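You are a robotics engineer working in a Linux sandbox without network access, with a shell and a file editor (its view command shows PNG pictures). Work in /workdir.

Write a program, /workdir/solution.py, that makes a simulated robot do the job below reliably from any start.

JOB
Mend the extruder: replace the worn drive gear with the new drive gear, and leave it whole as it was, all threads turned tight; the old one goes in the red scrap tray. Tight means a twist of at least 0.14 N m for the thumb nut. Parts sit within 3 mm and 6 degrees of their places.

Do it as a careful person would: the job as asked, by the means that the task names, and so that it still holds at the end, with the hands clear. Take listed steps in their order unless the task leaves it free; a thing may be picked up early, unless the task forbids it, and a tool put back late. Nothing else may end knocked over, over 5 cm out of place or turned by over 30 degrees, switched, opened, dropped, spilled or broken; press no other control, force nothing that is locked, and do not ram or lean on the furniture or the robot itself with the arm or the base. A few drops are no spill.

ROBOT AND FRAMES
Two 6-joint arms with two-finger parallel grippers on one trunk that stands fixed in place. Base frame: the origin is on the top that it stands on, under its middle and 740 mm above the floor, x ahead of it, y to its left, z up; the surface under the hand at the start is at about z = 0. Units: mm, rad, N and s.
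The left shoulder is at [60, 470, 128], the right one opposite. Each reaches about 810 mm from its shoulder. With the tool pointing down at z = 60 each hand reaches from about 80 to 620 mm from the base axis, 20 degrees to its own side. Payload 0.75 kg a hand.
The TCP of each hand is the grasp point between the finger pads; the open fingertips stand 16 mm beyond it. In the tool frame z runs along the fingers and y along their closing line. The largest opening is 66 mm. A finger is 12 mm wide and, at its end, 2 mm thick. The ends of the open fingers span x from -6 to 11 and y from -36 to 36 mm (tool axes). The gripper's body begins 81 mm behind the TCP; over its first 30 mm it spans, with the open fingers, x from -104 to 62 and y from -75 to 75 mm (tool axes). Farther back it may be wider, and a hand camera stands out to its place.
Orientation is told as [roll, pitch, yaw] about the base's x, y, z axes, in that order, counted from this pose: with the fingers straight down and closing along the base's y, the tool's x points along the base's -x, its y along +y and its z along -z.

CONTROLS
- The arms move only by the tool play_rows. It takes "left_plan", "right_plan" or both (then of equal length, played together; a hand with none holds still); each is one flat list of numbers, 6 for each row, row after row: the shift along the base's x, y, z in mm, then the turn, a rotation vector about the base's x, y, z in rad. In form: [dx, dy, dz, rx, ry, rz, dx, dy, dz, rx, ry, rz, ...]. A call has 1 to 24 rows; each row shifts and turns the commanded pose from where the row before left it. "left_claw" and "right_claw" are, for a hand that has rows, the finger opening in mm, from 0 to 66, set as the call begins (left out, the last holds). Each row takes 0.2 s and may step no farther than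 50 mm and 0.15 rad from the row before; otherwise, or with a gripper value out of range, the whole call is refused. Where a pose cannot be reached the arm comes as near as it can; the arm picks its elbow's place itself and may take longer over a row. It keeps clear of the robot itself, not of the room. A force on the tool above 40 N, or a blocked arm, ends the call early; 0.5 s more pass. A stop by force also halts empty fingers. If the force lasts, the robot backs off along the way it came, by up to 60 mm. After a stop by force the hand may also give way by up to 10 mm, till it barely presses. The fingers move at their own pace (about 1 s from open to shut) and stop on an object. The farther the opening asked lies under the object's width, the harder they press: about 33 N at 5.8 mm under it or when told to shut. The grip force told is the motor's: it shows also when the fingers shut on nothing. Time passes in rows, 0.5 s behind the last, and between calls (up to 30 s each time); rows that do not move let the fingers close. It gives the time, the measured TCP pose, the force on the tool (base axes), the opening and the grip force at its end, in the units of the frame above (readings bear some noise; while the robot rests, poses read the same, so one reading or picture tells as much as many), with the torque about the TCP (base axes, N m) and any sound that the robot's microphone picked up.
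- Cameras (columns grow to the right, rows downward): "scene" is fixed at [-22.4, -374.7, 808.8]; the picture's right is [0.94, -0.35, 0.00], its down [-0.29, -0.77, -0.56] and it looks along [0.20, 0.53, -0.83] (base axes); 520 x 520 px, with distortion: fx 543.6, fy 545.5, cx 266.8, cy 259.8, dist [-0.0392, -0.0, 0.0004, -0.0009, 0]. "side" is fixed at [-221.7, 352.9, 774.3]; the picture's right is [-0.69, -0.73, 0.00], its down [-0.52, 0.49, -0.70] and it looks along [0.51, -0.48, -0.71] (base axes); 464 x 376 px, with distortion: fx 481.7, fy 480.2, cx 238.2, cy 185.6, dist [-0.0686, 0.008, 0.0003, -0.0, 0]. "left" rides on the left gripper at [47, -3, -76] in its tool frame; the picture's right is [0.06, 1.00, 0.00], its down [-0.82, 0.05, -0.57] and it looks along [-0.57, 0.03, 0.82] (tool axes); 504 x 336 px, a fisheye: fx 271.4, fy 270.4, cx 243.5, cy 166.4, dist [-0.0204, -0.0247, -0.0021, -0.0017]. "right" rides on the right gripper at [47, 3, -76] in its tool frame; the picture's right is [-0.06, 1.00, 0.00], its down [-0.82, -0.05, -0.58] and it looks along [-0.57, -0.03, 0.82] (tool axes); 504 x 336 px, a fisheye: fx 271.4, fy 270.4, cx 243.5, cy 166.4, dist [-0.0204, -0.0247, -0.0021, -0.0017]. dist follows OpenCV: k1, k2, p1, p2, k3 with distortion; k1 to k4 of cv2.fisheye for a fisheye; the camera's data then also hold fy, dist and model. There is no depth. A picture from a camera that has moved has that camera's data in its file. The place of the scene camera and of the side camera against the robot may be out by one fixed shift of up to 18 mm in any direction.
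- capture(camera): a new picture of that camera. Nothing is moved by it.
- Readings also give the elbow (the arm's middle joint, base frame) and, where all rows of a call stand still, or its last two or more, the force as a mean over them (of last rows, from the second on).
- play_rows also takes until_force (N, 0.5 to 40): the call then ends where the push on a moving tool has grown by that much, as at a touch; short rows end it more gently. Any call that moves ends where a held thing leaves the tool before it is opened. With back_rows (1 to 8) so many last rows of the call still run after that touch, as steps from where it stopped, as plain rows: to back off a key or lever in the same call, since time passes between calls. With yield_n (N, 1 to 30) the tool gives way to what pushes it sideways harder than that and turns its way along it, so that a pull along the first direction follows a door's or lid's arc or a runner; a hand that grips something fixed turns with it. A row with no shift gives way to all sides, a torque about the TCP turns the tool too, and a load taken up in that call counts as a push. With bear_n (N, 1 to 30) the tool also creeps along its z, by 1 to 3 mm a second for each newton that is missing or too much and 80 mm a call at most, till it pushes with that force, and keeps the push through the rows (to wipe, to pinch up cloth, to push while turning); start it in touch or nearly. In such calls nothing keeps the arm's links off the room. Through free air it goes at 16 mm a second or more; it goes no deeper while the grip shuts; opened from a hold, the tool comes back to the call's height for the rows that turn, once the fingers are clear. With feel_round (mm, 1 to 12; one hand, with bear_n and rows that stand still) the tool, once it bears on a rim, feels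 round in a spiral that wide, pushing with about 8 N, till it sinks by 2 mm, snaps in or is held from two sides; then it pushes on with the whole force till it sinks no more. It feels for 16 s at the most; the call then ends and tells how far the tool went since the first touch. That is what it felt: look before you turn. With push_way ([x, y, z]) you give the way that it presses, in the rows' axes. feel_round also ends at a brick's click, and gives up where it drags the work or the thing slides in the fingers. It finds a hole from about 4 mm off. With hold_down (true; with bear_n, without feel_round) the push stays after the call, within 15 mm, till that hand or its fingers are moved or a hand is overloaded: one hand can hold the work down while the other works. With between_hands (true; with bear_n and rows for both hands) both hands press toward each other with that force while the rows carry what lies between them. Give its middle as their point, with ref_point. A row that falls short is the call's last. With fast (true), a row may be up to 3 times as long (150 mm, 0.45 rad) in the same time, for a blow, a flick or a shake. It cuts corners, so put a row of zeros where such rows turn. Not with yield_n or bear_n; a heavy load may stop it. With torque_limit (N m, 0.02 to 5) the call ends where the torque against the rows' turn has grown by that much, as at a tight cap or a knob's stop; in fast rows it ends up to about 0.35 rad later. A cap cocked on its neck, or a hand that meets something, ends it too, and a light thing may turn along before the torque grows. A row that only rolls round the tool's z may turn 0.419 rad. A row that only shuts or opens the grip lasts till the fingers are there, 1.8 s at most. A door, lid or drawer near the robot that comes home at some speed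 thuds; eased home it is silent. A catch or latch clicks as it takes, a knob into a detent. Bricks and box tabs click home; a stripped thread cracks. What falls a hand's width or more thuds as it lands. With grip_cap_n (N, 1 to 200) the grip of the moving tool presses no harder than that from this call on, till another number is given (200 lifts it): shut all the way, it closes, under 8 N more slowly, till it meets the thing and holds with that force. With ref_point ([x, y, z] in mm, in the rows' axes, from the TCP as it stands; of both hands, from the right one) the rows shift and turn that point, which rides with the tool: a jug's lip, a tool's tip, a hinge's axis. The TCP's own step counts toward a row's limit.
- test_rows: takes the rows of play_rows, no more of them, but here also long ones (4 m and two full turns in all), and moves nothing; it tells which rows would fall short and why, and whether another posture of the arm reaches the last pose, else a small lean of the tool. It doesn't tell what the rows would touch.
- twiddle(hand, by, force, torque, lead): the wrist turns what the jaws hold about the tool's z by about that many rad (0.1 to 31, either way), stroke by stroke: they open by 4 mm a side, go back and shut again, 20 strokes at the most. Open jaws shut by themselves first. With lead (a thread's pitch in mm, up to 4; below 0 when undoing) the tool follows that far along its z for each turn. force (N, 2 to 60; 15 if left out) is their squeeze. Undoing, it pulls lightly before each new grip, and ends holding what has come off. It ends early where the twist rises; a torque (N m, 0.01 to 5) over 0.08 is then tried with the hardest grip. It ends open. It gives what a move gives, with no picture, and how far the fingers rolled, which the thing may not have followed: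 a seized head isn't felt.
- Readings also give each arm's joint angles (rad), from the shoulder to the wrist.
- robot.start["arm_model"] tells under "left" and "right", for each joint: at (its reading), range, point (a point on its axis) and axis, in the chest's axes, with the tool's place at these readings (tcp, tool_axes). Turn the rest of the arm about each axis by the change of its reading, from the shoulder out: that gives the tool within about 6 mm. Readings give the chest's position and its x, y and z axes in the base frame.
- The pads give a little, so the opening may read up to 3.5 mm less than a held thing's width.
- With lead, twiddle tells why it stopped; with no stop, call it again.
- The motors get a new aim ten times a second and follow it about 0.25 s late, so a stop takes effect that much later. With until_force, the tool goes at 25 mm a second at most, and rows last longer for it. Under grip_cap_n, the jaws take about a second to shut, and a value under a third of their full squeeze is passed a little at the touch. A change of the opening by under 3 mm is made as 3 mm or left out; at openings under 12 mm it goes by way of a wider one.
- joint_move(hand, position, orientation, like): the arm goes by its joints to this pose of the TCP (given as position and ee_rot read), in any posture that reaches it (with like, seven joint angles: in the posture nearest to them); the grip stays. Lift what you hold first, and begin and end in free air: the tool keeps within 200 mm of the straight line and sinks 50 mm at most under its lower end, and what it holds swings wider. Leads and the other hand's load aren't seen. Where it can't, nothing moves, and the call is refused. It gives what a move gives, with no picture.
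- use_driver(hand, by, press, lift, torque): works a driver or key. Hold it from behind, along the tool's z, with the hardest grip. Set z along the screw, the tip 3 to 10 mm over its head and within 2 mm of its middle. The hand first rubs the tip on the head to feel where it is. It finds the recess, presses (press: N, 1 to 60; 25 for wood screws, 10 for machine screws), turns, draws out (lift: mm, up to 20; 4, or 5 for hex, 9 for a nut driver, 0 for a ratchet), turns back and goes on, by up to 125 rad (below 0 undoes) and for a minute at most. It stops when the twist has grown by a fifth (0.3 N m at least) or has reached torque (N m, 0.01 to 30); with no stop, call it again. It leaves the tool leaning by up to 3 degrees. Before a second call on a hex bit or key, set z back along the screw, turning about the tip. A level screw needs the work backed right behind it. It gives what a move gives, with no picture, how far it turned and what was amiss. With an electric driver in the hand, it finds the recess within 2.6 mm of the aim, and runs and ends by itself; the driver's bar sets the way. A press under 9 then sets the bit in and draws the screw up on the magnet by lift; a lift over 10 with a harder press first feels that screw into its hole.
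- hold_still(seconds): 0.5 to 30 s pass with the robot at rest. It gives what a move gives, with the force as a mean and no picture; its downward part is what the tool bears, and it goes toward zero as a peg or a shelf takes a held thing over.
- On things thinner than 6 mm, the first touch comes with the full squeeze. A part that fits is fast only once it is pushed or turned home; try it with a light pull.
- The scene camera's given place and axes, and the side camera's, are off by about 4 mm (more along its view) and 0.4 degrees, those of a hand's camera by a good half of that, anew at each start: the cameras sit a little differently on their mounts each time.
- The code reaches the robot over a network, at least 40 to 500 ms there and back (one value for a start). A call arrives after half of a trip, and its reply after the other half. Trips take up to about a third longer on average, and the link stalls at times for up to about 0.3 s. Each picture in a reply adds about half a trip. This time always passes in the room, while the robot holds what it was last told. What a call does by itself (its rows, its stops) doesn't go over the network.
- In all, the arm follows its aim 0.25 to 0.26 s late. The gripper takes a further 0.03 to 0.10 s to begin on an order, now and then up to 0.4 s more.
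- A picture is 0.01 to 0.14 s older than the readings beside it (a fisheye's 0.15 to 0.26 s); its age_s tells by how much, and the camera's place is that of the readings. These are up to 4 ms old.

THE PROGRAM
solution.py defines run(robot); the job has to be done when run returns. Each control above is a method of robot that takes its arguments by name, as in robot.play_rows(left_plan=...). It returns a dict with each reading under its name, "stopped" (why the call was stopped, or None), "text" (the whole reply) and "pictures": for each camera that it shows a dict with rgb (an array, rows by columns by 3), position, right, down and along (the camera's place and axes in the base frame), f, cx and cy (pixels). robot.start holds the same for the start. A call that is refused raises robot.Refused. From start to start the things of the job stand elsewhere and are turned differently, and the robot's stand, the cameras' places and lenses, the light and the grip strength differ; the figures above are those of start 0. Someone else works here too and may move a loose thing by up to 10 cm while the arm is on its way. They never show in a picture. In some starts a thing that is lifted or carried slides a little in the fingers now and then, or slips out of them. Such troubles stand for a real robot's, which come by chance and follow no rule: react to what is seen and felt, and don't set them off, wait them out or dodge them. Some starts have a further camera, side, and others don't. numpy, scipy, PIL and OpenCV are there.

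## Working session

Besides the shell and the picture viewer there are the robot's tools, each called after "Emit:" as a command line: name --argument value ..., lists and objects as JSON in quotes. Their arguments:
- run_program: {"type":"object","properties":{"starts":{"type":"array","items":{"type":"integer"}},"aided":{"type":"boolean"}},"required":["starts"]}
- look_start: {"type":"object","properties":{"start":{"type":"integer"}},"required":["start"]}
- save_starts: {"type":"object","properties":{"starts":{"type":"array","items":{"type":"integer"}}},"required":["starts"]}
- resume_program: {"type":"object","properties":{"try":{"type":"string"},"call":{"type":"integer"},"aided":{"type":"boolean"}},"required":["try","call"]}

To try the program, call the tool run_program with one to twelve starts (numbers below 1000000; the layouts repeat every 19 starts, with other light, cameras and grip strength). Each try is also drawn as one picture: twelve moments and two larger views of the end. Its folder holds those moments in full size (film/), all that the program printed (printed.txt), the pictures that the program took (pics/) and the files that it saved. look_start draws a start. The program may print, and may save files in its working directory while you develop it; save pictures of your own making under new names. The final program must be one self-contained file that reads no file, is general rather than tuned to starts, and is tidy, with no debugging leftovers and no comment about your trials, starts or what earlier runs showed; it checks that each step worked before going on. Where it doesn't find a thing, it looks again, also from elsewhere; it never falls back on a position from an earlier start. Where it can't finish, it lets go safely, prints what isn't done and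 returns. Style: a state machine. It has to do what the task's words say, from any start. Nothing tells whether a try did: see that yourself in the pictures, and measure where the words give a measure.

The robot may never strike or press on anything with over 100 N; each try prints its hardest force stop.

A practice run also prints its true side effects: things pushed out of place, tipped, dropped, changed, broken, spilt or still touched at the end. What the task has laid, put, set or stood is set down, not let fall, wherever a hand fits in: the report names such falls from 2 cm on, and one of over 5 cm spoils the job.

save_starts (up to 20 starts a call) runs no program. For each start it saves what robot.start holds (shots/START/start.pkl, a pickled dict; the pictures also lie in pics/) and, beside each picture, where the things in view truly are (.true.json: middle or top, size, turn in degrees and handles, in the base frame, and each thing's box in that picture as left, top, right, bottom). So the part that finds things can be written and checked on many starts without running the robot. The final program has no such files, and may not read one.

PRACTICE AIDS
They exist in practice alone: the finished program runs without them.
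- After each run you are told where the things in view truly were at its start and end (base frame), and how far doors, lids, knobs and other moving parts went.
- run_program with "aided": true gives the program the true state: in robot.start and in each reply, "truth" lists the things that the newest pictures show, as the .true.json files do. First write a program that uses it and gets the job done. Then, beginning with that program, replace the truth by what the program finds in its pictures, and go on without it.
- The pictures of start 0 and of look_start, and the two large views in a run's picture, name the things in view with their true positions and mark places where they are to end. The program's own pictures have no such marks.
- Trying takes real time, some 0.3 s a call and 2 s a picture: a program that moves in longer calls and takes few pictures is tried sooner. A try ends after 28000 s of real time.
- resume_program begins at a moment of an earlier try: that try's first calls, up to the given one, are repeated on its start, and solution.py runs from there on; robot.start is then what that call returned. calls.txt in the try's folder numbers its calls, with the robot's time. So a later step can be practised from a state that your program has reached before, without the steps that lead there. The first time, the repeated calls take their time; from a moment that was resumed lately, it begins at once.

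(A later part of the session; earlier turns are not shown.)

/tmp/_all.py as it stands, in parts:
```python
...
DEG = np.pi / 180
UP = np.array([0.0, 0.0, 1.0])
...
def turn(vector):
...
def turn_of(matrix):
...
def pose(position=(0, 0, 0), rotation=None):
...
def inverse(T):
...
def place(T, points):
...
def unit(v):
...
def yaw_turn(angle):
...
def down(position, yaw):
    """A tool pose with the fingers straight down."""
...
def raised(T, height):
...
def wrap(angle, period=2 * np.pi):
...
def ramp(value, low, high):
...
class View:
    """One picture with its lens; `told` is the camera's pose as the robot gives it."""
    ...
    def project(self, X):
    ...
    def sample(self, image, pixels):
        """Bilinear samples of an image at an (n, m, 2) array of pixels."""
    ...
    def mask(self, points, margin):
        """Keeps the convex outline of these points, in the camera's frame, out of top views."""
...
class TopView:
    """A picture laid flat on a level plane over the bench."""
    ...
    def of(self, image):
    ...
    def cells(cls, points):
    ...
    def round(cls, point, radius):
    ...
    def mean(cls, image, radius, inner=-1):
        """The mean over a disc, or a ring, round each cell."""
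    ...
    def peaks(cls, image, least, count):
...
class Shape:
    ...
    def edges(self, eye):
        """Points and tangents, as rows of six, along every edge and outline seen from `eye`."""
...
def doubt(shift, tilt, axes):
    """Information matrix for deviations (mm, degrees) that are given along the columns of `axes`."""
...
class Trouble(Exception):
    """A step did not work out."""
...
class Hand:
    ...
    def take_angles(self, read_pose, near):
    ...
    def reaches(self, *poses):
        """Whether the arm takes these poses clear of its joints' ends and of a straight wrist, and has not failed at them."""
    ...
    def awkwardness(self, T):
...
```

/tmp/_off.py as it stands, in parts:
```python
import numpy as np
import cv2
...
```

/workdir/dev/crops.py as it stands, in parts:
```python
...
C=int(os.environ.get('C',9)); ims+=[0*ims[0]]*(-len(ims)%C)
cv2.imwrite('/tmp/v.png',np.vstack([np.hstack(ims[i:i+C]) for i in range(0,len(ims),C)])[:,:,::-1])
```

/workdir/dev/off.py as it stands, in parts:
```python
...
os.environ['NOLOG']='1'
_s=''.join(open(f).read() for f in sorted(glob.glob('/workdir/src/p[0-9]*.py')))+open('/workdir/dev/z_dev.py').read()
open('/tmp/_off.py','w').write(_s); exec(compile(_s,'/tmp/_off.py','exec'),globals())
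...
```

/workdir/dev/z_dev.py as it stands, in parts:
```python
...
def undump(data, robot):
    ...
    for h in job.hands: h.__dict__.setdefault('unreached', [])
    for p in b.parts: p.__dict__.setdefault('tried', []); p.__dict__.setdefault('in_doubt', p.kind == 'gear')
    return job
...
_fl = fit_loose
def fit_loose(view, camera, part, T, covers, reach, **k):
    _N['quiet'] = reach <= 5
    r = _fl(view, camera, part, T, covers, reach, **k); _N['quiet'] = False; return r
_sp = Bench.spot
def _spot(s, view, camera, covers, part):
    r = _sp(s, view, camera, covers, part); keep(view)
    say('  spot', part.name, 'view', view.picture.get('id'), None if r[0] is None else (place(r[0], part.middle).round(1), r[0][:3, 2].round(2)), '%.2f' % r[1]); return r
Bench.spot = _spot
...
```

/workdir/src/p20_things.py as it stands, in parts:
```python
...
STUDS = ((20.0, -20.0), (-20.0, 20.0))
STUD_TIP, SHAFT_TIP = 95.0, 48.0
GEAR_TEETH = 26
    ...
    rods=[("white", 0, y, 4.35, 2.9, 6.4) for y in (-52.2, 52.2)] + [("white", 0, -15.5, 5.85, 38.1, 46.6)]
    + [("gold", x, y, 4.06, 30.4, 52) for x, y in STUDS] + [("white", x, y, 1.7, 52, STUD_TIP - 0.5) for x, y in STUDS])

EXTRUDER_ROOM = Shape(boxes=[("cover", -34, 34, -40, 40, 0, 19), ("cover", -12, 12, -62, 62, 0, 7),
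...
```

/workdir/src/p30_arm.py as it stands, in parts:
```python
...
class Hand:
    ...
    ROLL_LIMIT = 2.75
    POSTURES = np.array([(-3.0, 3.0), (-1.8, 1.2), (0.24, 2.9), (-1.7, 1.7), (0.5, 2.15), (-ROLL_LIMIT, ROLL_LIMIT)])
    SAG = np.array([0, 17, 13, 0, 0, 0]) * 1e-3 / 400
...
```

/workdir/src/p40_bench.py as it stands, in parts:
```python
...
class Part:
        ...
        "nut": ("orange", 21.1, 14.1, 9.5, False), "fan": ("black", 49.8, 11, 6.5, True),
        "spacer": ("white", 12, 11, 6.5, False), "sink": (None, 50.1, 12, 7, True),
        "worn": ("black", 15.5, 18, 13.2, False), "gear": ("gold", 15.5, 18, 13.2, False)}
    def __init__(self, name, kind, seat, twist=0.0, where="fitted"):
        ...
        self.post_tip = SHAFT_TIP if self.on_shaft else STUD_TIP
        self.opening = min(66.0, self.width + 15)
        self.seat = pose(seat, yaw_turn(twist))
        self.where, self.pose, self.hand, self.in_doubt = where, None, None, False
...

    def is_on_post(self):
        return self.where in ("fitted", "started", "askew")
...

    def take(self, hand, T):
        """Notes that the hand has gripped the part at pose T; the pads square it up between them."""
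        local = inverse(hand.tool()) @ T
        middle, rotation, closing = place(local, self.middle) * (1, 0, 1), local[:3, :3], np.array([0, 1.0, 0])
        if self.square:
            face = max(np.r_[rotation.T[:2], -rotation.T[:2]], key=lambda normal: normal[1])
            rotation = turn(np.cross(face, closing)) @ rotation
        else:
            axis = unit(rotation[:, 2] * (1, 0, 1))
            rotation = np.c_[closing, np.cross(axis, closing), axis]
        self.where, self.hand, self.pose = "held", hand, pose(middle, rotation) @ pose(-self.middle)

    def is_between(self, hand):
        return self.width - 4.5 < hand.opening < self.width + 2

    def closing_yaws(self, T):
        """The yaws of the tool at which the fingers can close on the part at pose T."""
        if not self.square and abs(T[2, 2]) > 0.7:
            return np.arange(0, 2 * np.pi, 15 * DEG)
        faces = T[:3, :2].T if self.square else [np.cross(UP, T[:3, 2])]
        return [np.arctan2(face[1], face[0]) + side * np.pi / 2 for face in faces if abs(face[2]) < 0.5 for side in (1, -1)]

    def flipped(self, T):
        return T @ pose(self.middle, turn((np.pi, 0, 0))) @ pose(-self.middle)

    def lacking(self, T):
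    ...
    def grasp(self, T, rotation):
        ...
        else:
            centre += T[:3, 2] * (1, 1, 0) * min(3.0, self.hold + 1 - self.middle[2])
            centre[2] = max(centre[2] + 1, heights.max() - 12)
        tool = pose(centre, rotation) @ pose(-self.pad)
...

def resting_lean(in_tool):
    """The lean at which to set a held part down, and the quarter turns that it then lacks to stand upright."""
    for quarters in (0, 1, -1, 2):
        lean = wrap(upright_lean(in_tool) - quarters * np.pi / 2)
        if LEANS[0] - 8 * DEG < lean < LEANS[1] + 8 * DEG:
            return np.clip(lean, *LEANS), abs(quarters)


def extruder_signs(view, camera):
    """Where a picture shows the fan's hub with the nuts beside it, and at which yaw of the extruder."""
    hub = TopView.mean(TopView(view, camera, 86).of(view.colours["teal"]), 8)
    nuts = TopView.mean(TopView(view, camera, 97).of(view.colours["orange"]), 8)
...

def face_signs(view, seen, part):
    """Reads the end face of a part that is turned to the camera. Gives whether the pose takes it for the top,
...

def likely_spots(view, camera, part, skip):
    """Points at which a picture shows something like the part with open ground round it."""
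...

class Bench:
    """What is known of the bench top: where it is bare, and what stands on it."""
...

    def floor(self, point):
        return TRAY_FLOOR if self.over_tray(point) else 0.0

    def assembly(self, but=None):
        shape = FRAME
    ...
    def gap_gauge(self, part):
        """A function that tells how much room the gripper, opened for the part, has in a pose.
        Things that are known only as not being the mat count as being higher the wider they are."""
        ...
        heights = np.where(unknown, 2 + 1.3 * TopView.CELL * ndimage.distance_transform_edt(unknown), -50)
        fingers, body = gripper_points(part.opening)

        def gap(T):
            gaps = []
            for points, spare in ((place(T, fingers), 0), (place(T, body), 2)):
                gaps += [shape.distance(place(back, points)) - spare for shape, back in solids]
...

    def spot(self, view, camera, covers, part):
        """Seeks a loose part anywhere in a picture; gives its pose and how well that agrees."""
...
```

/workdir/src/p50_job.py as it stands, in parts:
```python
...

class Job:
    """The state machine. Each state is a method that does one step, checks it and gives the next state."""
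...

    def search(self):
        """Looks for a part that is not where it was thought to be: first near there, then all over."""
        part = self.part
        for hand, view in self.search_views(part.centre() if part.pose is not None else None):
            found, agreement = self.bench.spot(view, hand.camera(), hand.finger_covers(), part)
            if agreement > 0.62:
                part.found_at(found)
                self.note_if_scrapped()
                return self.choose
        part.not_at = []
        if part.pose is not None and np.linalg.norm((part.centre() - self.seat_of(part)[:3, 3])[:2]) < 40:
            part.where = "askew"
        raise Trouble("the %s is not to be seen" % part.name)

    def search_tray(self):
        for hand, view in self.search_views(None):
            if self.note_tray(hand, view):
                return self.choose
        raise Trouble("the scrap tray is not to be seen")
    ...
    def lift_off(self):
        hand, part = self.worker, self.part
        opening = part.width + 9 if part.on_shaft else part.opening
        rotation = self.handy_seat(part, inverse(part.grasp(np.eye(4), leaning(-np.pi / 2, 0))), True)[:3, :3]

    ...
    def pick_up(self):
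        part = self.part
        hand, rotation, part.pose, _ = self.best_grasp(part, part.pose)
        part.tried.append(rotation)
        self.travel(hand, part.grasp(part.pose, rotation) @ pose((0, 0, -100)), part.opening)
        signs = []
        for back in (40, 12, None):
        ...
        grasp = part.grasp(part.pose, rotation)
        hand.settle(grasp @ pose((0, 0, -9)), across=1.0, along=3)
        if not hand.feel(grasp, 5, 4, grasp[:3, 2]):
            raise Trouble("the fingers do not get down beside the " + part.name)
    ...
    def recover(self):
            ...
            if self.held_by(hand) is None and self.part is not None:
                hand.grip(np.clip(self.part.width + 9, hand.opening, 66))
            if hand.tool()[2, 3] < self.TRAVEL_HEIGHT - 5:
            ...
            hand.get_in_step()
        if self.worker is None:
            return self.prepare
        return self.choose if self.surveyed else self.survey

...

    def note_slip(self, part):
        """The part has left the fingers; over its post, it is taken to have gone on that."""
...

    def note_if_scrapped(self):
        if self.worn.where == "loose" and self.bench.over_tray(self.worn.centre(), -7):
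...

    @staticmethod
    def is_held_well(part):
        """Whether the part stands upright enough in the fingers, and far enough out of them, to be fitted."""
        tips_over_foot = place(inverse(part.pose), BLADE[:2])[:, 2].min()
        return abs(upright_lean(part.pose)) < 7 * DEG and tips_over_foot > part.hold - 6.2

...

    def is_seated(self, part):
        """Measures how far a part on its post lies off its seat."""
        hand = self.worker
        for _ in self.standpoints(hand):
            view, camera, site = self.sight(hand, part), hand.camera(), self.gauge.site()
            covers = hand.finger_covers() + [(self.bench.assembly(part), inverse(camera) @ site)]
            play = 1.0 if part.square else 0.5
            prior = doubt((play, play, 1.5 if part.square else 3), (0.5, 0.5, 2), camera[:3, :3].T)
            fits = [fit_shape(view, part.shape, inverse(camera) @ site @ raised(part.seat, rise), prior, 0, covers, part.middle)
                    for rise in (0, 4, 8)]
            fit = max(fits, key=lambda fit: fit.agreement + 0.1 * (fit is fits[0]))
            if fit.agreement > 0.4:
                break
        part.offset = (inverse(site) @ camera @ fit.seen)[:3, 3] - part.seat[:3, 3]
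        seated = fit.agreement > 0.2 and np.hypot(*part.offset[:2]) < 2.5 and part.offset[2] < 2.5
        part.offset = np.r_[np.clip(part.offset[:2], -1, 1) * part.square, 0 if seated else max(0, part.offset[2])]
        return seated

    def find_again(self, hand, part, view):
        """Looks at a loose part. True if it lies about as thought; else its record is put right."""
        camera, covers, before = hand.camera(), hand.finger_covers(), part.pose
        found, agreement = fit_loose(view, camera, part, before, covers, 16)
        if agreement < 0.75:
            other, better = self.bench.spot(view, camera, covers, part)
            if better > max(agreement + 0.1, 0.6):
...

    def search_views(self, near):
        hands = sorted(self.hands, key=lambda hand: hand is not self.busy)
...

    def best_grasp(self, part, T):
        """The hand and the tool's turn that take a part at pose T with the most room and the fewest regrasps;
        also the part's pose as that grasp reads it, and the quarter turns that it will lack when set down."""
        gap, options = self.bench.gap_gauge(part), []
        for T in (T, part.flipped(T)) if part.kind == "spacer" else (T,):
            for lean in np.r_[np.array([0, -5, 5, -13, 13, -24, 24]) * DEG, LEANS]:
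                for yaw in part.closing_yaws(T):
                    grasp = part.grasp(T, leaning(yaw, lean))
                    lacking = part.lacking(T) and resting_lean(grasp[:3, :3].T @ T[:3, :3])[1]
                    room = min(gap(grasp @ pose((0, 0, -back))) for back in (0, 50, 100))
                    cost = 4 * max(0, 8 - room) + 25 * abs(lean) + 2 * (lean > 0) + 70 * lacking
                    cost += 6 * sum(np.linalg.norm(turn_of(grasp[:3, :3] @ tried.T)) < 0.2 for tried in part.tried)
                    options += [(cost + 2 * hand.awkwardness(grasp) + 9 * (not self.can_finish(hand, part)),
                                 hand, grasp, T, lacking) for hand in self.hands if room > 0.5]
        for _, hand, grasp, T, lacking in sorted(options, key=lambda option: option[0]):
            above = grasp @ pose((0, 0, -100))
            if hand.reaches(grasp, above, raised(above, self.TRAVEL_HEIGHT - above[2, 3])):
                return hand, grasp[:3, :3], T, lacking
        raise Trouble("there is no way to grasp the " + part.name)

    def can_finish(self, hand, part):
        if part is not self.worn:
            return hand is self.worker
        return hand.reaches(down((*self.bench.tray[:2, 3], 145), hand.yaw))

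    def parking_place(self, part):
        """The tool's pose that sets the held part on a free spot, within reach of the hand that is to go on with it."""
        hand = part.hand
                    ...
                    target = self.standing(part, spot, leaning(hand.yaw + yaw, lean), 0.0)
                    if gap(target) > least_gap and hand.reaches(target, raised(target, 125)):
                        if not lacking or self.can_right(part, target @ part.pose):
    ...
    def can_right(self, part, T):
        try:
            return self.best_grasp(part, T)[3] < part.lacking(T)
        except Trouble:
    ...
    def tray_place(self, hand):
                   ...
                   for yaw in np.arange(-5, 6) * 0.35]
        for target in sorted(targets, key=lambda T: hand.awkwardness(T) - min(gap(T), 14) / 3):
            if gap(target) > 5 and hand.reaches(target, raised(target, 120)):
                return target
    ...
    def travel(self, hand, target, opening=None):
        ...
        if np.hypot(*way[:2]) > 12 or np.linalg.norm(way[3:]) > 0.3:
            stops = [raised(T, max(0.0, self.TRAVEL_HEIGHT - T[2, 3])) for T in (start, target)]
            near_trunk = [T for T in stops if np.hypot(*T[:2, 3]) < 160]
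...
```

```bash
cd /workdir; W=130 dev/lg.sh 024_start22 408 418 | grep -v 'fit '; W=130 dev/lg.sh 024_start22 419 540 | grep 'spot\|STATE' | grep -v None | tail -7; echo; W=130 dev/lg.sh 024_start35 480 503 | grep -v 'fit \|feel\|settle'; cat > dev/pics.py <<'E'
"""pics.py run:call ... : whole pictures (turned), cropped to the middle"""
import sys,glob,cv2,numpy as np,os
ims=[];S=float(os.environ.get('S',1))
for a in sys.argv[1:]:
    r,c=a.split(':'); fs=sorted(glob.glob('/workdir/runs/%s/pics/*.png'%r),key=lambda f:int(os.path.basename(f).split('_')[0])); f=[f for f in fs if int(os.path.basename(f).split('_')[0])>=int(c)][0]
    im=cv2.imread(f)[:300,95:395][::-1,::-1]; im=cv2.resize(np.ascontiguousarray(im),None,fx=S,fy=S,interpolation=cv2.INTER_CUBIC); cv2.putText(im,r+' '+os.path.basename(f),(2,12),0,.4,(0,255,255),1); ims.append(im)
C=int(os.environ.get('C',4)); ims+=[0*ims[0]]*(-len(ims)%C); cv2.imwrite('/tmp/v.png',np.vstack([np.hstack(ims[i:i+C]) for i in range(0,len(ims),C)]))
E
python3 dev/pics.py 024_start21:596 024_start26:500 024_start30:552 024_start30:650 024_start30:764 024_start30:1108 024_start30:1232 024_start30:1252
```

```text
408 move l settle [154.5 76 55.2] miss [-0.5 -0.1 -0.2 0.1 0.1 0.1] F [1.2 -1.3 -0.1] op 24.9
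409 grip 0 -> 14.1 32.5 F [0.3 -1.3 -0.2]
410 move l feel [154.9 76 61.4] miss [0.1 -0 0 -0 0.1 -0] F [0.1 0.2 -2.4] op 14.1
411 move l feel [154.9 76 67.1] miss [-0 -0 -0.3 -0 0.1 0] F [-0.3 -0.2 -2.4] op 14.1
412 move l feel [154.9 76 72.9] miss [0.1 -0.4 0.5 -0 0.1 -0] F [0 0 -1.5] op 14.1
413 STOPPED stopped in row 3 (left hand): the held thing left the tool; the commanded pose is now the measured one
413 TROUBLE lift_off Trouble the left arm was stopped: stopped in row 3 (left hand): the held thing left the tool; the commanded p
413 STATE recover ('worn gear', 'held')
415 grip 24.5 -> 23.9 0.1 F [0.3 0.6 0.4]
416 move l lift [154.8 77 138] miss [-0 0.3 2.4 -0.5 -0.1 0.3] F [0 -0.3 -2] op 23.9
417 STATE search ('worn gear', 'lost')
418 move l travel [165 78.5 170] miss [1 -0.3 0.2 -0.2 0.1 -0.1] F [-1.5 -0.5 -2.3] op 65.9
531 spot worn gear view 531 (array([31.9, 415.2, 8]), array([-0.05, -1 , 0])) 0.72
531 STATE pick_up ('worn gear', 'loose')
535 spot worn gear view 535 (array([-55.2, 420.7, 8]), array([0.02, -1 , 0])) 0.34
535 STATE search ('worn gear', 'lost')
539 spot worn gear view 539 (array([301.2, 56.5, 9.8]), array([0.94, 0.35, 0])) 0.70
539 STATE pick_up ('worn gear', 'loose')
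539 STATE recover ('worn gear', 'loose')

480 move r pick_up [274.1 121.3 62.7] miss [-0.6 1.3 10.5 0.7 -0.3 0] F [1 3.6 0] op 30.8
483 move r pick_up [275.9 127.8 34.8] miss [-1.6 -0.5 -5.5 -0.3 0.1 -0] F [-2.3 -6.1 0.2] op 30.8
485 side new gear True [(True, 3.19, False), (True, 9.85, False)]
494 TRUE new drive gear [277.0, 129.0, 9.0] 0 thought [276.5 130.8 7.4] 0
495 grip 0 -> 14.7 33.1 F [0.5 2.5 9.3]
496 move r lift [274.1 133.5 50.6] miss [-0.4 0.2 7.2 0.6 -0.1 0] F [0.2 0.1 -0.4] op 14.7
497 move r lift [274.1 133.5 50.6] miss [0.3 1.1 4.7 0.1 -0 0.1] F [2.2 7 -0.6] op 14.7
499 hold new gear [4.4 -0.1 16.9] lean 14.0
499 STATE set_down ('new gear', 'held')
499 TROUBLE set_down Trouble a pose is out of the right arm's reach
499 STATE recover ('new gear', 'held')
503 TROUBLE recover Trouble a pose is out of the right arm's reach
503 STATE recover ('new gear', 'held')
```

View /tmp/v.png

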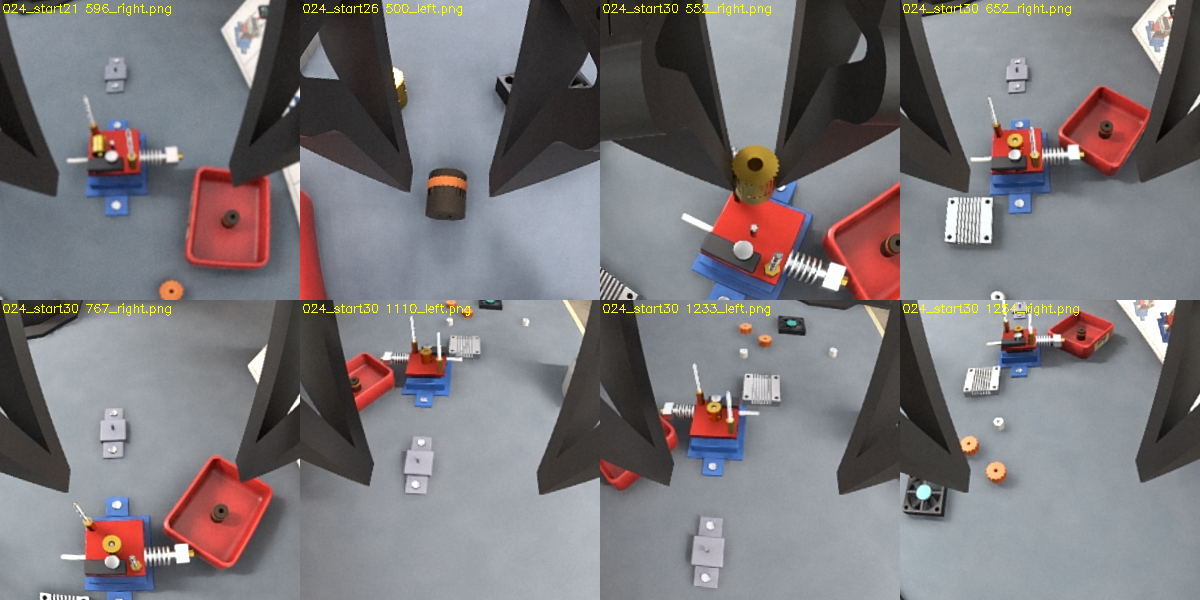

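```bash
cd /workdir; grep 'spot heat' runs/024_start30/log.txt | head -12 | sed -e 's/array//g' -e 's/  */ /g' | cut -c1-100; grep 'TRUE heat' runs/024_start30/log.txt | tail -1; grep -h 'spot ' runs/02[1-4]*/log.txt | awk '$NF>0.45' | sed -e 's/array//g' -e 's/  */ /g' | awk '{k=$4; a[k]=a[k]" "$NF} END{for(k in a) print k, a[k]}' | cut -c1-700
```

```text
[553 848] spot heat sink view 553 (([375.7, -23.1, 29. ]), ([ 0.72, -0.69, 0. ])) 0.29
[556 854] spot heat sink view 556 (([560. , -25.3, 25.2]), ([0.76, 0.65, 0. ])) 0.49
[559 860] spot heat sink view 559 (([358.5, 31.2, 29.1]), ([0.99, 0.11, 0. ])) 0.38
[562 866] spot heat sink view 562 (([364.2, 30.6, 28.7]), ([0.94, 0.34, 0. ])) 0.34
[566 879] spot heat sink view 566 (([392.4, 3.6, 10.2]), ([0., 0., 1.])) 0.27
[569 884] spot heat sink view 569 (([111.2, 364.8, 6.2]), ([0., 0., 1.])) 0.25
[572 889] spot heat sink view 572 (([372.8, 66.8, 5.6]), ([0., 0., 1.])) 0.34
[575 894] spot heat sink view 575 (([373.5, 67.8, 6.8]), ([0., 0., 1.])) 0.44
[580 905] spot heat sink view 580 (([356.8, 34.8, 29.2]), ([ 0.92, -0.38, 0. ])) 0.42
[583 910] spot heat sink view 583 (([-66.8, 52. , 5.9]), ([0., 0., 1.])) 0.30
[586 915] spot heat sink view 586 (([330.8, 7.5, 28.7]), ([ 0.33, -0.94, 0. ])) 0.50
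[589 920] spot heat sink view 589 (([330.2, 16.7, 28.5]), ([0.27, 0.96, 0. ])) 0.53
[1268 2203]   TRUE heat sink [202.0, -91.0, 6.0] 0 thought [202.1 -88.5   7.6] 0
spacer  0.85 0.66 0.94 0.93 0.92 0.92 0.98 0.97
heat  0.49 0.46 0.48 0.54 0.49 0.66 0.48 0.46 0.48 0.54 0.55 0.67 0.47 0.48 0.57 0.48 0.50 0.58 0.65 0.58 0.46 0.50 0.46 0.51 0.50 0.46 0.52 0.59 0.71 0.52 0.54 0.60 1.00 0.49 0.50 0.53 0.46 0.51 0.52 0.47 0.49 0.56 0.50 0.52 0.61 0.47 0.46 0.54 0.50 0.57 0.47 0.54 0.50 0.54 0.47 0.61 0.49 0.60 0.58 0.59 0.49 0.50 0.47 0.56 0.50 0.54 0.51 0.55 0.49 0.55 0.46 0.58 0.52 0.54 0.61 0.48 0.56 0.51 0.53 0.47 0.56 0.50 0.60 0.50 0.51 0.48 0.57 0.50 0.96
fan  0.72 0.88 0.71 0.87 0.74
new  0.98 0.99 0.95 0.85 0.87 0.70 0.89 0.80 0.81 0.85 1.00 0.99 0.95 0.89 0.95 0.77 0.85 0.97 0.96 0.98 0.98 0.98 0.99 0.97 0.96 0.91 0.97 0.96 0.95 0.99 0.97 0.98 0.76 0.99 1.00 0.93 0.81 0.93 0.95 0.98 0.73 0.86 0.93 0.90 0.90 0.95 0.94 0.95 0.99 0.93 0.98 0.99 0.94 0.98 0.91 0.99 0.95 0.89 0.98 0.97 0.93 0.71 0.94 0.98 0.99 0.77 0.98 0.97 0.96 0.89 0.70 0.96 0.81 0.72 0.85 0.63 0.96 0.95 0.91 0.95 0.92 0.87 0.98 0.93 0.95 0.99 0.95 0.87 0.88 0.89 0.51 0.55 0.50 0.74 0.89 0.92 0.78 0.95 0.88 0.92 0.93 0.90 0.93 0.98 1.00 0.98 0.87 0.99 0.99 0.99 0.86 0.97 0.94 0.91 0.95 0.92 0.98 0.87
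thumb  0.78 0.75 0.95 0.97 1.00 0.87 0.68 0.58 0.81 0.87
worn  0.50 0.47 0.52 0.50 0.49 0.47 0.58 0.55 0.69 0.62 0.47 0.58 0.59 0.46 0.50 0.52 0.48 0.72 0.70 0.91 0.69
```

```bash
cd /workdir; python3 - <<'E'
import sys; sys.path.insert(0,'dev')
from ed import *
rep('p30',"(0.24, 2.9)","(0.45, 2.9)")
# grips: span and opening
rep('p40',"""        self.opening = min(66.0, self.width + 15)
""","""        self.span = self.width
""")
rep('p40',"""    def is_on_post(self):""","""    @property
    def opening(self):
        return min(66.0, self.span + 15)

    def is_on_post(self):""")
between('p40',"    def take(self","    def flipped(self",'''    def take(self, hand, T):
        """Notes that the hand has gripped the part at pose T; the pads square it up between them."""
        local = inverse(hand.tool()) @ T
        middle, rotation, closing = place(local, self.middle) * (1, 0, 1), local[:3, :3], np.array([0, 1.0, 0])
        if self.square or self.span != self.width:
            face = max(np.r_[rotation.T, -rotation.T], key=lambda normal: normal[1])
            rotation = turn(np.cross(face, closing)) @ rotation
        else:
            axis = unit(rotation[:, 2] * (1, 0, 1))
            rotation = np.c_[closing, np.cross(axis, closing), axis]
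        self.where, self.hand, self.pose = "held", hand, pose(middle, rotation) @ pose(-self.middle)

    def is_between(self, hand):
        return self.span - 4.5 < hand.opening < self.span + 2

    def grips(self, T):
        """The yaws of the tool at which the fingers can close on the part at pose T, each with the span between them."""
        if not self.square and abs(T[2, 2]) > 0.7:
            return [(yaw, self.width) for yaw in np.arange(24) * 15 * DEG]
        faces = T[:3, :2].T if self.square else [np.cross(UP, T[:3, 2])]
        faces = [(face, self.width) for face in faces] + [(T[:3, 2], self.height)]
        return [(np.arctan2(face[1], face[0]) + side * np.pi / 2, span)
                for face, span in faces if abs(face[2]) < 0.5 for side in (1, -1)]

''')
rep('p40',"""            centre += T[:3, 2] * (1, 1, 0) * min(3.0, self.hold + 1 - self.middle[2])
""","""            centre += rotation[:, 0] * (T[:3, 2] @ rotation[:, 0]) * min(3.0, self.hold + 1 - self.middle[2])
""".replace("rotation[:, 0] * (T[:3, 2] @ rotation[:, 0])","T[:3, 2] * (1, 1, 0) * (abs(T[:3, 2] @ rotation[:, 1]) < 0.7)"))
between('p40',"def resting_lean(","def extruder_signs(",'''def resting_lean(in_tool):
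    """The lean at which to set a held part down, and the quarter turns that it then lacks to stand upright."""
    if abs(in_tool[1, 2]) > 0.7:
        return wrap(np.arctan2(-in_tool[0, 0], -in_tool[2, 0]), np.pi / 2), 1
    for quarters in (0, 1, -1, 2):
        lean = wrap(upright_lean(in_tool) - quarters * np.pi / 2)
        if LEANS[0] - 8 * DEG < lean < LEANS[1] + 8 * DEG:
            return np.clip(lean, *LEANS), abs(quarters)


''')
rep('p40','"sink": (None, 50.1','"sink": ("white", 50.1')
between('p40',"def fit_loose(","def face_signs(",'''def fit_loose(view, camera, part, T, covers, reach, yaw=6.0):
    """Fits a part that rests near pose T; gives its pose and how well that agrees, from 0 to 1."""
    prior = doubt((4, 4, 1.5), (1, 1, yaw), camera[:3, :3].T)
    fit = fit_shape(view, part.shape, inverse(camera) @ T, prior, reach, covers, part.middle)
    found = camera @ fit.seen
    spin = turn_of(found[:3, :3] @ T[:3, :3].T)[2] if part.square or abs(T[2, 2]) < 0.7 else 0.0
    level = pose(place(found, part.middle), yaw_turn(spin) @ T[:3, :3]) @ pose(-part.middle)
    return level, fit.agreement * min(1.0, fit.count / 25) * ramp(colour_share(view, fit.seen, part), 0.1, 0.3)


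def colour_share(view, seen, part):
    """How much of the part's colour the picture has within its outline."""
    points = 0.7 * part.shape.edges(np.zeros(3))[::3, :3] + 0.3 * part.middle
    return np.minimum(view.sample(view.colours[part.colour], view.project(place(seen, points))[None]), 1).mean()


''')
between('p40',"def likely_spots(","class Bench:",'''def likely_spots(view, camera, part, floor, allowed):
    """Points of the allowed cells at which a picture shows something like the part, on the bench with open ground round it."""
    top = TopView(view, camera, floor + 0.6 * part.height)
    bare = view.bare()
    likeness = np.minimum(view.colours[part.colour] * (2 if part.kind == "sink" else 1), 1)
    score = TopView.mean(top.of((1 - bare) * likeness), 0.45 * part.width)
    if floor == 0:
        ground = top.of(np.maximum(bare, view.colours["red"]))
        ring = [TopView.mean(image, part.radius + 20, part.radius + 8) for image in (ground, top.seen)]
        score *= ramp(ring[0] / (ring[1] + 0.05), 0.15, 0.5)
    return TopView.peaks(score * allowed, 0.25, 3)


''')
between('p40',"    def floor(self","    def assembly(",'''    def deck(self):
        """The height of the extruder's top face as it now stands."""
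        return max([PLATE_TOP] + [part.seat[2, 3] + part.height for part in self.parts if part.square and part.is_on_post()])

    def cover(self, camera, but=None):
        return self.assembly(but), inverse(camera) @ self.gauge.site()

''')
rep('p40',"""        fingers, body = gripper_points(part.opening)

        def gap(T):
            gaps = []
""","""        grippers = {}

        def gap(T, opening):
            if opening not in grippers:
                grippers[opening] = gripper_points(opening)
            fingers, body = grippers[opening]
            gaps = []
""")
rep('p40',"how much room the gripper, opened for the part, has in a pose.","how much room the gripper has in a pose and at an opening, the part aside.")
between('p40',"    def spot(self",None,'''    def spot(self, view, camera, covers, part, on_deck=False):
        """Seeks a loose part in a picture, on the bench or on top of the extruder; gives its pose and how well that agrees."""
        site, deck = self.gauge.site(), self.deck()
        if on_deck:
            allowed = TopView.round(site[:2, 3], 36)
        else:
            self.mask_extruder(view, camera)
            allowed = TopView.round(np.array([200, 0]), 420) & ~TopView.round(np.zeros(2), 45)
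        taken = [(other.centre(), other.radius + 3) for other in self.loose_parts(part)] + [(point, 12) for point in part.not_at]
        taken += [(place(site, other.seat[:3, 3]), other.radius) for other in self.parts
                  if on_deck and other.is_on_post() and other.seat[2, 3] >= deck]
        for point, radius in taken:
            allowed &= ~TopView.round(point, radius)
        found = [(None, 0.0)]
        for point in likely_spots(view, camera, part, deck * on_deck, allowed):
            floor = deck if on_deck else TRAY_FLOOR * self.over_tray(point)
            for rotation in part.ways_to_lie():
                T, agreement = fit_loose(view, camera, part, part.resting(point, rotation, floor),
                                         covers + [self.cover(camera)], 12 if part.square else 5, yaw=12)
                if allowed[TopView.cells(place(T, part.middle))]:
                    found.append((T, agreement))
        return max(found, key=lambda fit: fit[1])
''')
rep('p20',"STUD_TIP, SHAFT_TIP = 95.0, 48.0","STUD_TIP, SHAFT_TIP, PLATE_TOP = 95.0, 48.0, 30.4")
rep('p20',"for x, y in STUDS])\nTRAY =","for x, y in STUDS] + [(\"cover\", 0, 0, 2.5, 30, SHAFT_TIP)])\nTRAY =")
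# job
between('p50',"    def best_grasp(self","    def can_finish(self",'''    def best_grasp(self, part, T):
        """The way to take a part at pose T with the most room and the fewest regrasps."""
        gap, options = self.bench.gap_gauge(part), []
        for T in (T, part.flipped(T)) if part.kind == "spacer" else (T,):
            for lean in np.r_[np.array([0, -5, 5, -13, 13, -24, 24]) * DEG, LEANS]:
                for yaw, span in part.grips(T):
                    tool = part.grasp(T, leaning(yaw, lean))
                    lacking = part.lacking(T) and resting_lean(tool[:3, :3].T @ T[:3, :3])[1]
                    for play in (15, 7):
                        opening = min(66.0, span + play)
                        room = min(gap(tool @ pose((0, 0, -back)), opening) for back in (0, 50, 100))
                        if room > 2:
                            break
                    cost = 4 * max(0, 8 - room) + 25 * abs(lean) + 2 * (lean > 0) + 70 * lacking + 15 - play + 10 * (span != part.width)
                    cost += 6 * sum(np.linalg.norm(turn_of(tool[:3, :3] @ tried.T)) < 0.2 for tried in part.tried)
                    options += [Grasp(cost + 2 * hand.awkwardness(tool) + 9 * (not self.can_finish(hand, part)) + 40 * (room < 0.5),
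                                      hand, tool, span, opening, T, lacking) for hand in self.hands if room > -1]
        for grasp in sorted(options, key=lambda option: option.cost):
            ends = [grasp.tool, grasp.tool @ pose((0, 0, -100))]
            if grasp.hand.reaches(*ends, *[self.aloft(end) for end in ends]):
                return grasp
        raise Trouble("there is no way to grasp the " + part.name)

    def aloft(self, T):
        return raised(T, max(0.0, self.TRAVEL_HEIGHT - T[2, 3]))

''')
rep('p50',"stops = [raised(T, max(0.0, self.TRAVEL_HEIGHT - T[2, 3])) for T in (start, target)]","stops = [self.aloft(start), self.aloft(target)]")
rep('p50',"self.best_grasp(part, T)[3] <","self.best_grasp(part, T).lacking <")
rep('p50',"if gap(target) > least_gap","if gap(target, part.opening) > least_gap")
rep('p50',"min(gap(T), 14)","min(gap(T, part.opening), 14)")
rep('p50',"if gap(target) > 5 and","if gap(target, part.opening) > 5 and")
rep('p50',"class Job:",'''Grasp = namedtuple("Grasp", "cost hand tool span opening part_pose lacking")


class Job:''')
rep('p00',"import numpy as np","from collections import namedtuple\n\nimport numpy as np")
rep('p50',"""        hand, rotation, part.pose, _ = self.best_grasp(part, part.pose)
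        part.tried.append(rotation)
        self.travel(hand, part.grasp(part.pose, rotation) @ pose((0, 0, -100)), part.opening)
""","""        way = self.best_grasp(part, part.pose)
        hand, rotation, part.pose, part.span = way.hand, way.tool[:3, :3], way.part_pose, way.span
        part.tried.append(rotation)
        self.travel(hand, way.tool @ pose((0, 0, -100)), part.opening)
""")
rep('p50',"""        hand.settle(grasp @ pose((0, 0, -9)), across=1.0, along=3)
""","""        if way.opening < part.opening:
            hand.grip(way.opening)
        hand.settle(grasp @ pose((0, 0, -9)), across=1.0, along=3)
""")
rep('p50',"""        hand, part = self.worker, self.part
        opening = part.width + 9""","""        hand, part = self.worker, self.part
        part.span = part.width
        opening = part.width + 9""")
rep('p50',"np.clip(self.part.width + 9, hand.opening, 66)","np.clip(self.part.span + 7, hand.opening, 66)")
rep('p50',"""        if self.worker is None:
            return self.prepare
""","""        self.note_if_scrapped()
        if self.worker is None:
            return self.prepare
""")
between('p50',"    def search(self):","    def search_tray(self",'''    def search(self):
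        """Looks for a part that is not where it was thought to be: first near there, then all over."""
        part = self.part
        near = part.centre() if part.pose is not None else None
        off_post = np.linalg.norm((near - self.seat_of(part)[:3, 3])[:2]) if near is not None else np.inf
        if off_post < 65 and self.search_extruder(part):
            return self.choose
        for hand, view in self.search_views(near):
            found, agreement = self.bench.spot(view, hand.camera(), hand.finger_covers(), part)
            if agreement > 0.65:
                part.found_at(found)
                return self.choose
        part.not_at = []
        if off_post < 25:
            part.where = "askew"
        raise Trouble("the %s is not to be seen" % part.name)

''')
rep('p50',"    def search_views(self, near):",'''    def search_extruder(self, part):
        """Looks whether a lost part has gone on its post or lies on top of the extruder."""
        hand, site = self.worker, self.gauge.site()
        for yaw in (0, 0.8, -0.8):
            self.travel(hand, down((*site[:2, 3], self.TRAVEL_HEIGHT), hand.yaw + yaw) @ pose((-25, 0, 0)), 66)
            view = self.sight(hand)
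            found, agreement = self.bench.spot(view, hand.camera(), hand.finger_covers(), part, True)
            offset, on_post = self.fit_on_post(view, part, np.arange(0, part.post_tip - part.seat[2, 3] + 2, 3.5))
            if on_post > max(0.55, agreement - 0.15):
                part.where, part.offset = "askew", offset
                return True
            if agreement > 0.62:
                part.found_at(found)
                return True
        return False

    def search_views(self, near):''')
between('p50',"    def is_seated(self","    def find_again",'''    def is_seated(self, part):
        """Measures how far a part on its post lies off its seat."""
        for _ in self.standpoints(self.worker):
            offset, agreement = self.fit_on_post(self.sight(self.worker, part), part, (0, 4, 8))
            if agreement > 0.4:
                break
        seated = agreement > 0.2 and np.hypot(*offset[:2]) < 2.5 and offset[2] < 2.5
        part.offset = np.r_[np.clip(offset[:2], -1, 1) * part.square, 0 if seated else max(0, offset[2])]
        return seated

    def fit_on_post(self, view, part, rises):
        """The offset from its seat at which a view shows the part on its post, and how well that agrees."""
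        camera, site = self.worker.camera(), self.gauge.site()
        covers = self.worker.finger_covers() + [self.bench.cover(camera, part)]
        play = 1.0 if part.square else 0.5
        prior = doubt((play, play, 1.5 if part.square else 3), (0.5, 0.5, 2), camera[:3, :3].T)
        fits = [fit_shape(view, part.shape, inverse(camera) @ site @ raised(part.seat, rise), prior, 0, covers, part.middle)
                for rise in rises]
        fit = max(fits, key=lambda fit: fit.agreement + 0.1 * (fit is fits[0]))
        return (inverse(site) @ camera @ fit.seen)[:3, 3] - part.seat[:3, 3], fit.agreement * min(1.0, fit.count / 25)

''')
rep('p50',"""        found, agreement = fit_loose(view, camera, part, before, covers, 16)
        if agreement < 0.75:
            other, better = self.bench.spot(view, camera, covers, part)""","""        found, agreement = fit_loose(view, camera, part, before, covers + [self.bench.cover(camera)], 16)
        if agreement < 0.75:
            other, better = self.bench.spot(view, camera, covers, part, part.heights(before).min() > PLATE_TOP - 5)""")
between('p50',"    def note_slip(self","    def note_if_scrapped",'''    @staticmethod
    def note_slip(part):
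        part.where, part.pose, part.offset = "lost", part.hand.tool() @ part.pose, np.zeros(3)

''')
rep('dev/z_dev.py',"_N['quiet'] = reach <= 5","_N['quiet'] = reach < 16")
rep('dev/z_dev.py',"""def _spot(s, view, camera, covers, part):
    r = _sp(s, view, camera, covers, part); keep(view)""","""def _spot(s, view, camera, covers, part, *a):
    r = _sp(s, view, camera, covers, part, *a); keep(view)""")
rep('dev/z_dev.py',"say('  spot', part.name,","say('  spot', part.name, a,")
rep('dev/z_dev.py',"p.__dict__.setdefault('tried', []);","p.__dict__.setdefault('tried', []); p.__dict__.setdefault('span', p.width); p.__dict__.pop('opening', 0); p.colour = Part.KINDS[p.kind][0];")
E
dev/build.sh dev
cat > dev/t_spot.py <<'E'
"""offline test of Bench.spot on logged search views"""
import sys,re,time; sys.path.insert(0,'/workdir/dev')
import off; from off import *
from multiprocessing import Pool
off.keep=lambda v:None; off.say=lambda *a:None
def hview(j,d,i):
    p=pickle.load(open('%s/v%04d.pkl'%(d,i),'rb')); p['rgb']=cv2.imdecode(p['rgb'],1); v=View(p); v.saved=True
    h=j.hands[0 if glob.glob('%s/pics/*_left.json'%d) and v.told[1,3]+ (v.told[:3,2]@(0,-300,0))>0 else 1]
    h.opening=66; h.take_angles(v.told@inverse(h.told_mount),h.chain.zero)
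    for side in (1,-1):
        for c in (BLADE,KNUCKLE): v.mask(place(inverse(h.mount),finger_points(filled(c),side,66)),4)
    return h,v
NAMES={'gear':'new drive','worn':'worn','sink':'heat','fan':'fan','nut':'nut','spacer':'spacer'}
def one(a):
    d,i,kinds=a; f=[f for f in sorted(glob.glob(d+'/job_*.z')) if int(f.split('job_')[1][:4])<=i][-1]; out=[]
    for k in kinds:
        j=undump(open(f,'rb').read(),None); h,v=hview(j,d,i); cam=h.camera()
        p=next((p for p in j.bench.parts if p.kind==k and p.where=='lost'),None) or next((p for p in j.bench.parts if p.kind==k and not p.is_on_post()),None) or next(p for p in j.bench.parts if p.kind==k)
        tr=[np.array(t['centre']) for t in v.picture['truth'] if NAMES[k] in t['name'] and t['centre'][2]<30]
        tr=[t for t in tr if not any(np.linalg.norm(o.centre()-t)<10 for o in j.bench.loose_parts(p))]
        p.where='lost'; p.not_at=[]; t0=time.time(); T,ag=off._sp(j.bench,v,cam,h.finger_covers(),p)
        err=min([np.linalg.norm(place(T,p.middle)-t) for t in tr]+[999]) if T is not None else 999
        vis=False
        for t in tr:
            tv=TopView(v,cam,t[2]); c=TopView.round(t,p.radius); vis|=bool(tv.seen[c].all() and np.linalg.norm(cam[:3,3]-t)<330)
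        out.append((k,d[14:],i,vis,round(float(ag),2),round(float(err)),None if T is None else place(T,p.middle).round(),time.time()-t0))
    return out
if __name__=='__main__':
    rng=np.random.default_rng(1); jobs=[]
    for d in sorted(glob.glob('/workdir/runs/02[1-9]_*')):
        ids=[int(m) for m in re.findall(r'spot .* view (\d+)',open(d+'/log.txt').read()) if int(m)>70]
        jobs+=[(d,i,sys.argv[2].split(',')) for i in sorted(rng.permutation(sorted(set(ids)))[:int(sys.argv[1])])]
    R=sum(Pool(2).map(one,jobs),[])
    for k in sys.argv[2].split(','):
        r=[x for x in R if x[0]==k]; vis=[x for x in r if x[3]]
        print(k,'views',len(r),'visible',len(vis),'found',sum(x[4]>.65 and x[5]<12 for x in vis),'time %.1f'%np.mean([x[7] for x in r]))
        print('   missed',[(x[1],int(x[2]),x[4],x[5]) for x in vis if not(x[4]>.65 and x[5]<12)][:6]); print('   false',[(x[1],int(x[2]),x[4],x[5],x[6]) for x in r if x[4]>.55 and x[5]>=12][:6])
E
cd /tmp; time OMP_NUM_THREADS=1 timeout 560 python3 /workdir/dev/t_spot.py 8 sink,fan,nut,spacer,worn,gear 2>&1 | sed 's/array//g' | tail -20
```

```text
2133 solution.py
real	9m20.044s
user	0m0.665s
sys	0m0.113s
```

```bash
cd /workdir; ps aux | grep python | head; ls; ls dev src; wc -l src/*.py; cat dev/build.sh
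```

```text
agent     6486  0.0  0.0   4320  2672 ?        S    19:37   0:00 grep python
dev
pics
runs
shots
solution.py
src
start0
dev:
build.sh
cam.py
crops.py
ed.py
exp2.py
exp_base.py
fitfinger.py
fitmodel.py
joint.py
kin.py
lg.sh
lib.py
mont.py
off.py
pics.py
resume.sh
show.py
t_spot.py
x_drop.py
x_flip.py
z_dev.py

src:
p00_head.py
p10_view.py
p20_things.py
p30_arm.py
p40_bench.py
p50_job.py
   74 src/p00_head.py
  419 src/p10_view.py
   82 src/p20_things.py
  341 src/p30_arm.py
  316 src/p40_bench.py
  756 src/p50_job.py
 1988 total
#!/bin/bash
# build.sh [dev|final] [extra file]
cd /workdir
if [ "$1" = final ]; then cat src/p[0-9]*.py > solution.py; else cat src/p[0-9]*.py $2 dev/z_dev.py > solution.py; fi
NOLOG=1 python3 -c "import solution" && wc -l solution.py
```

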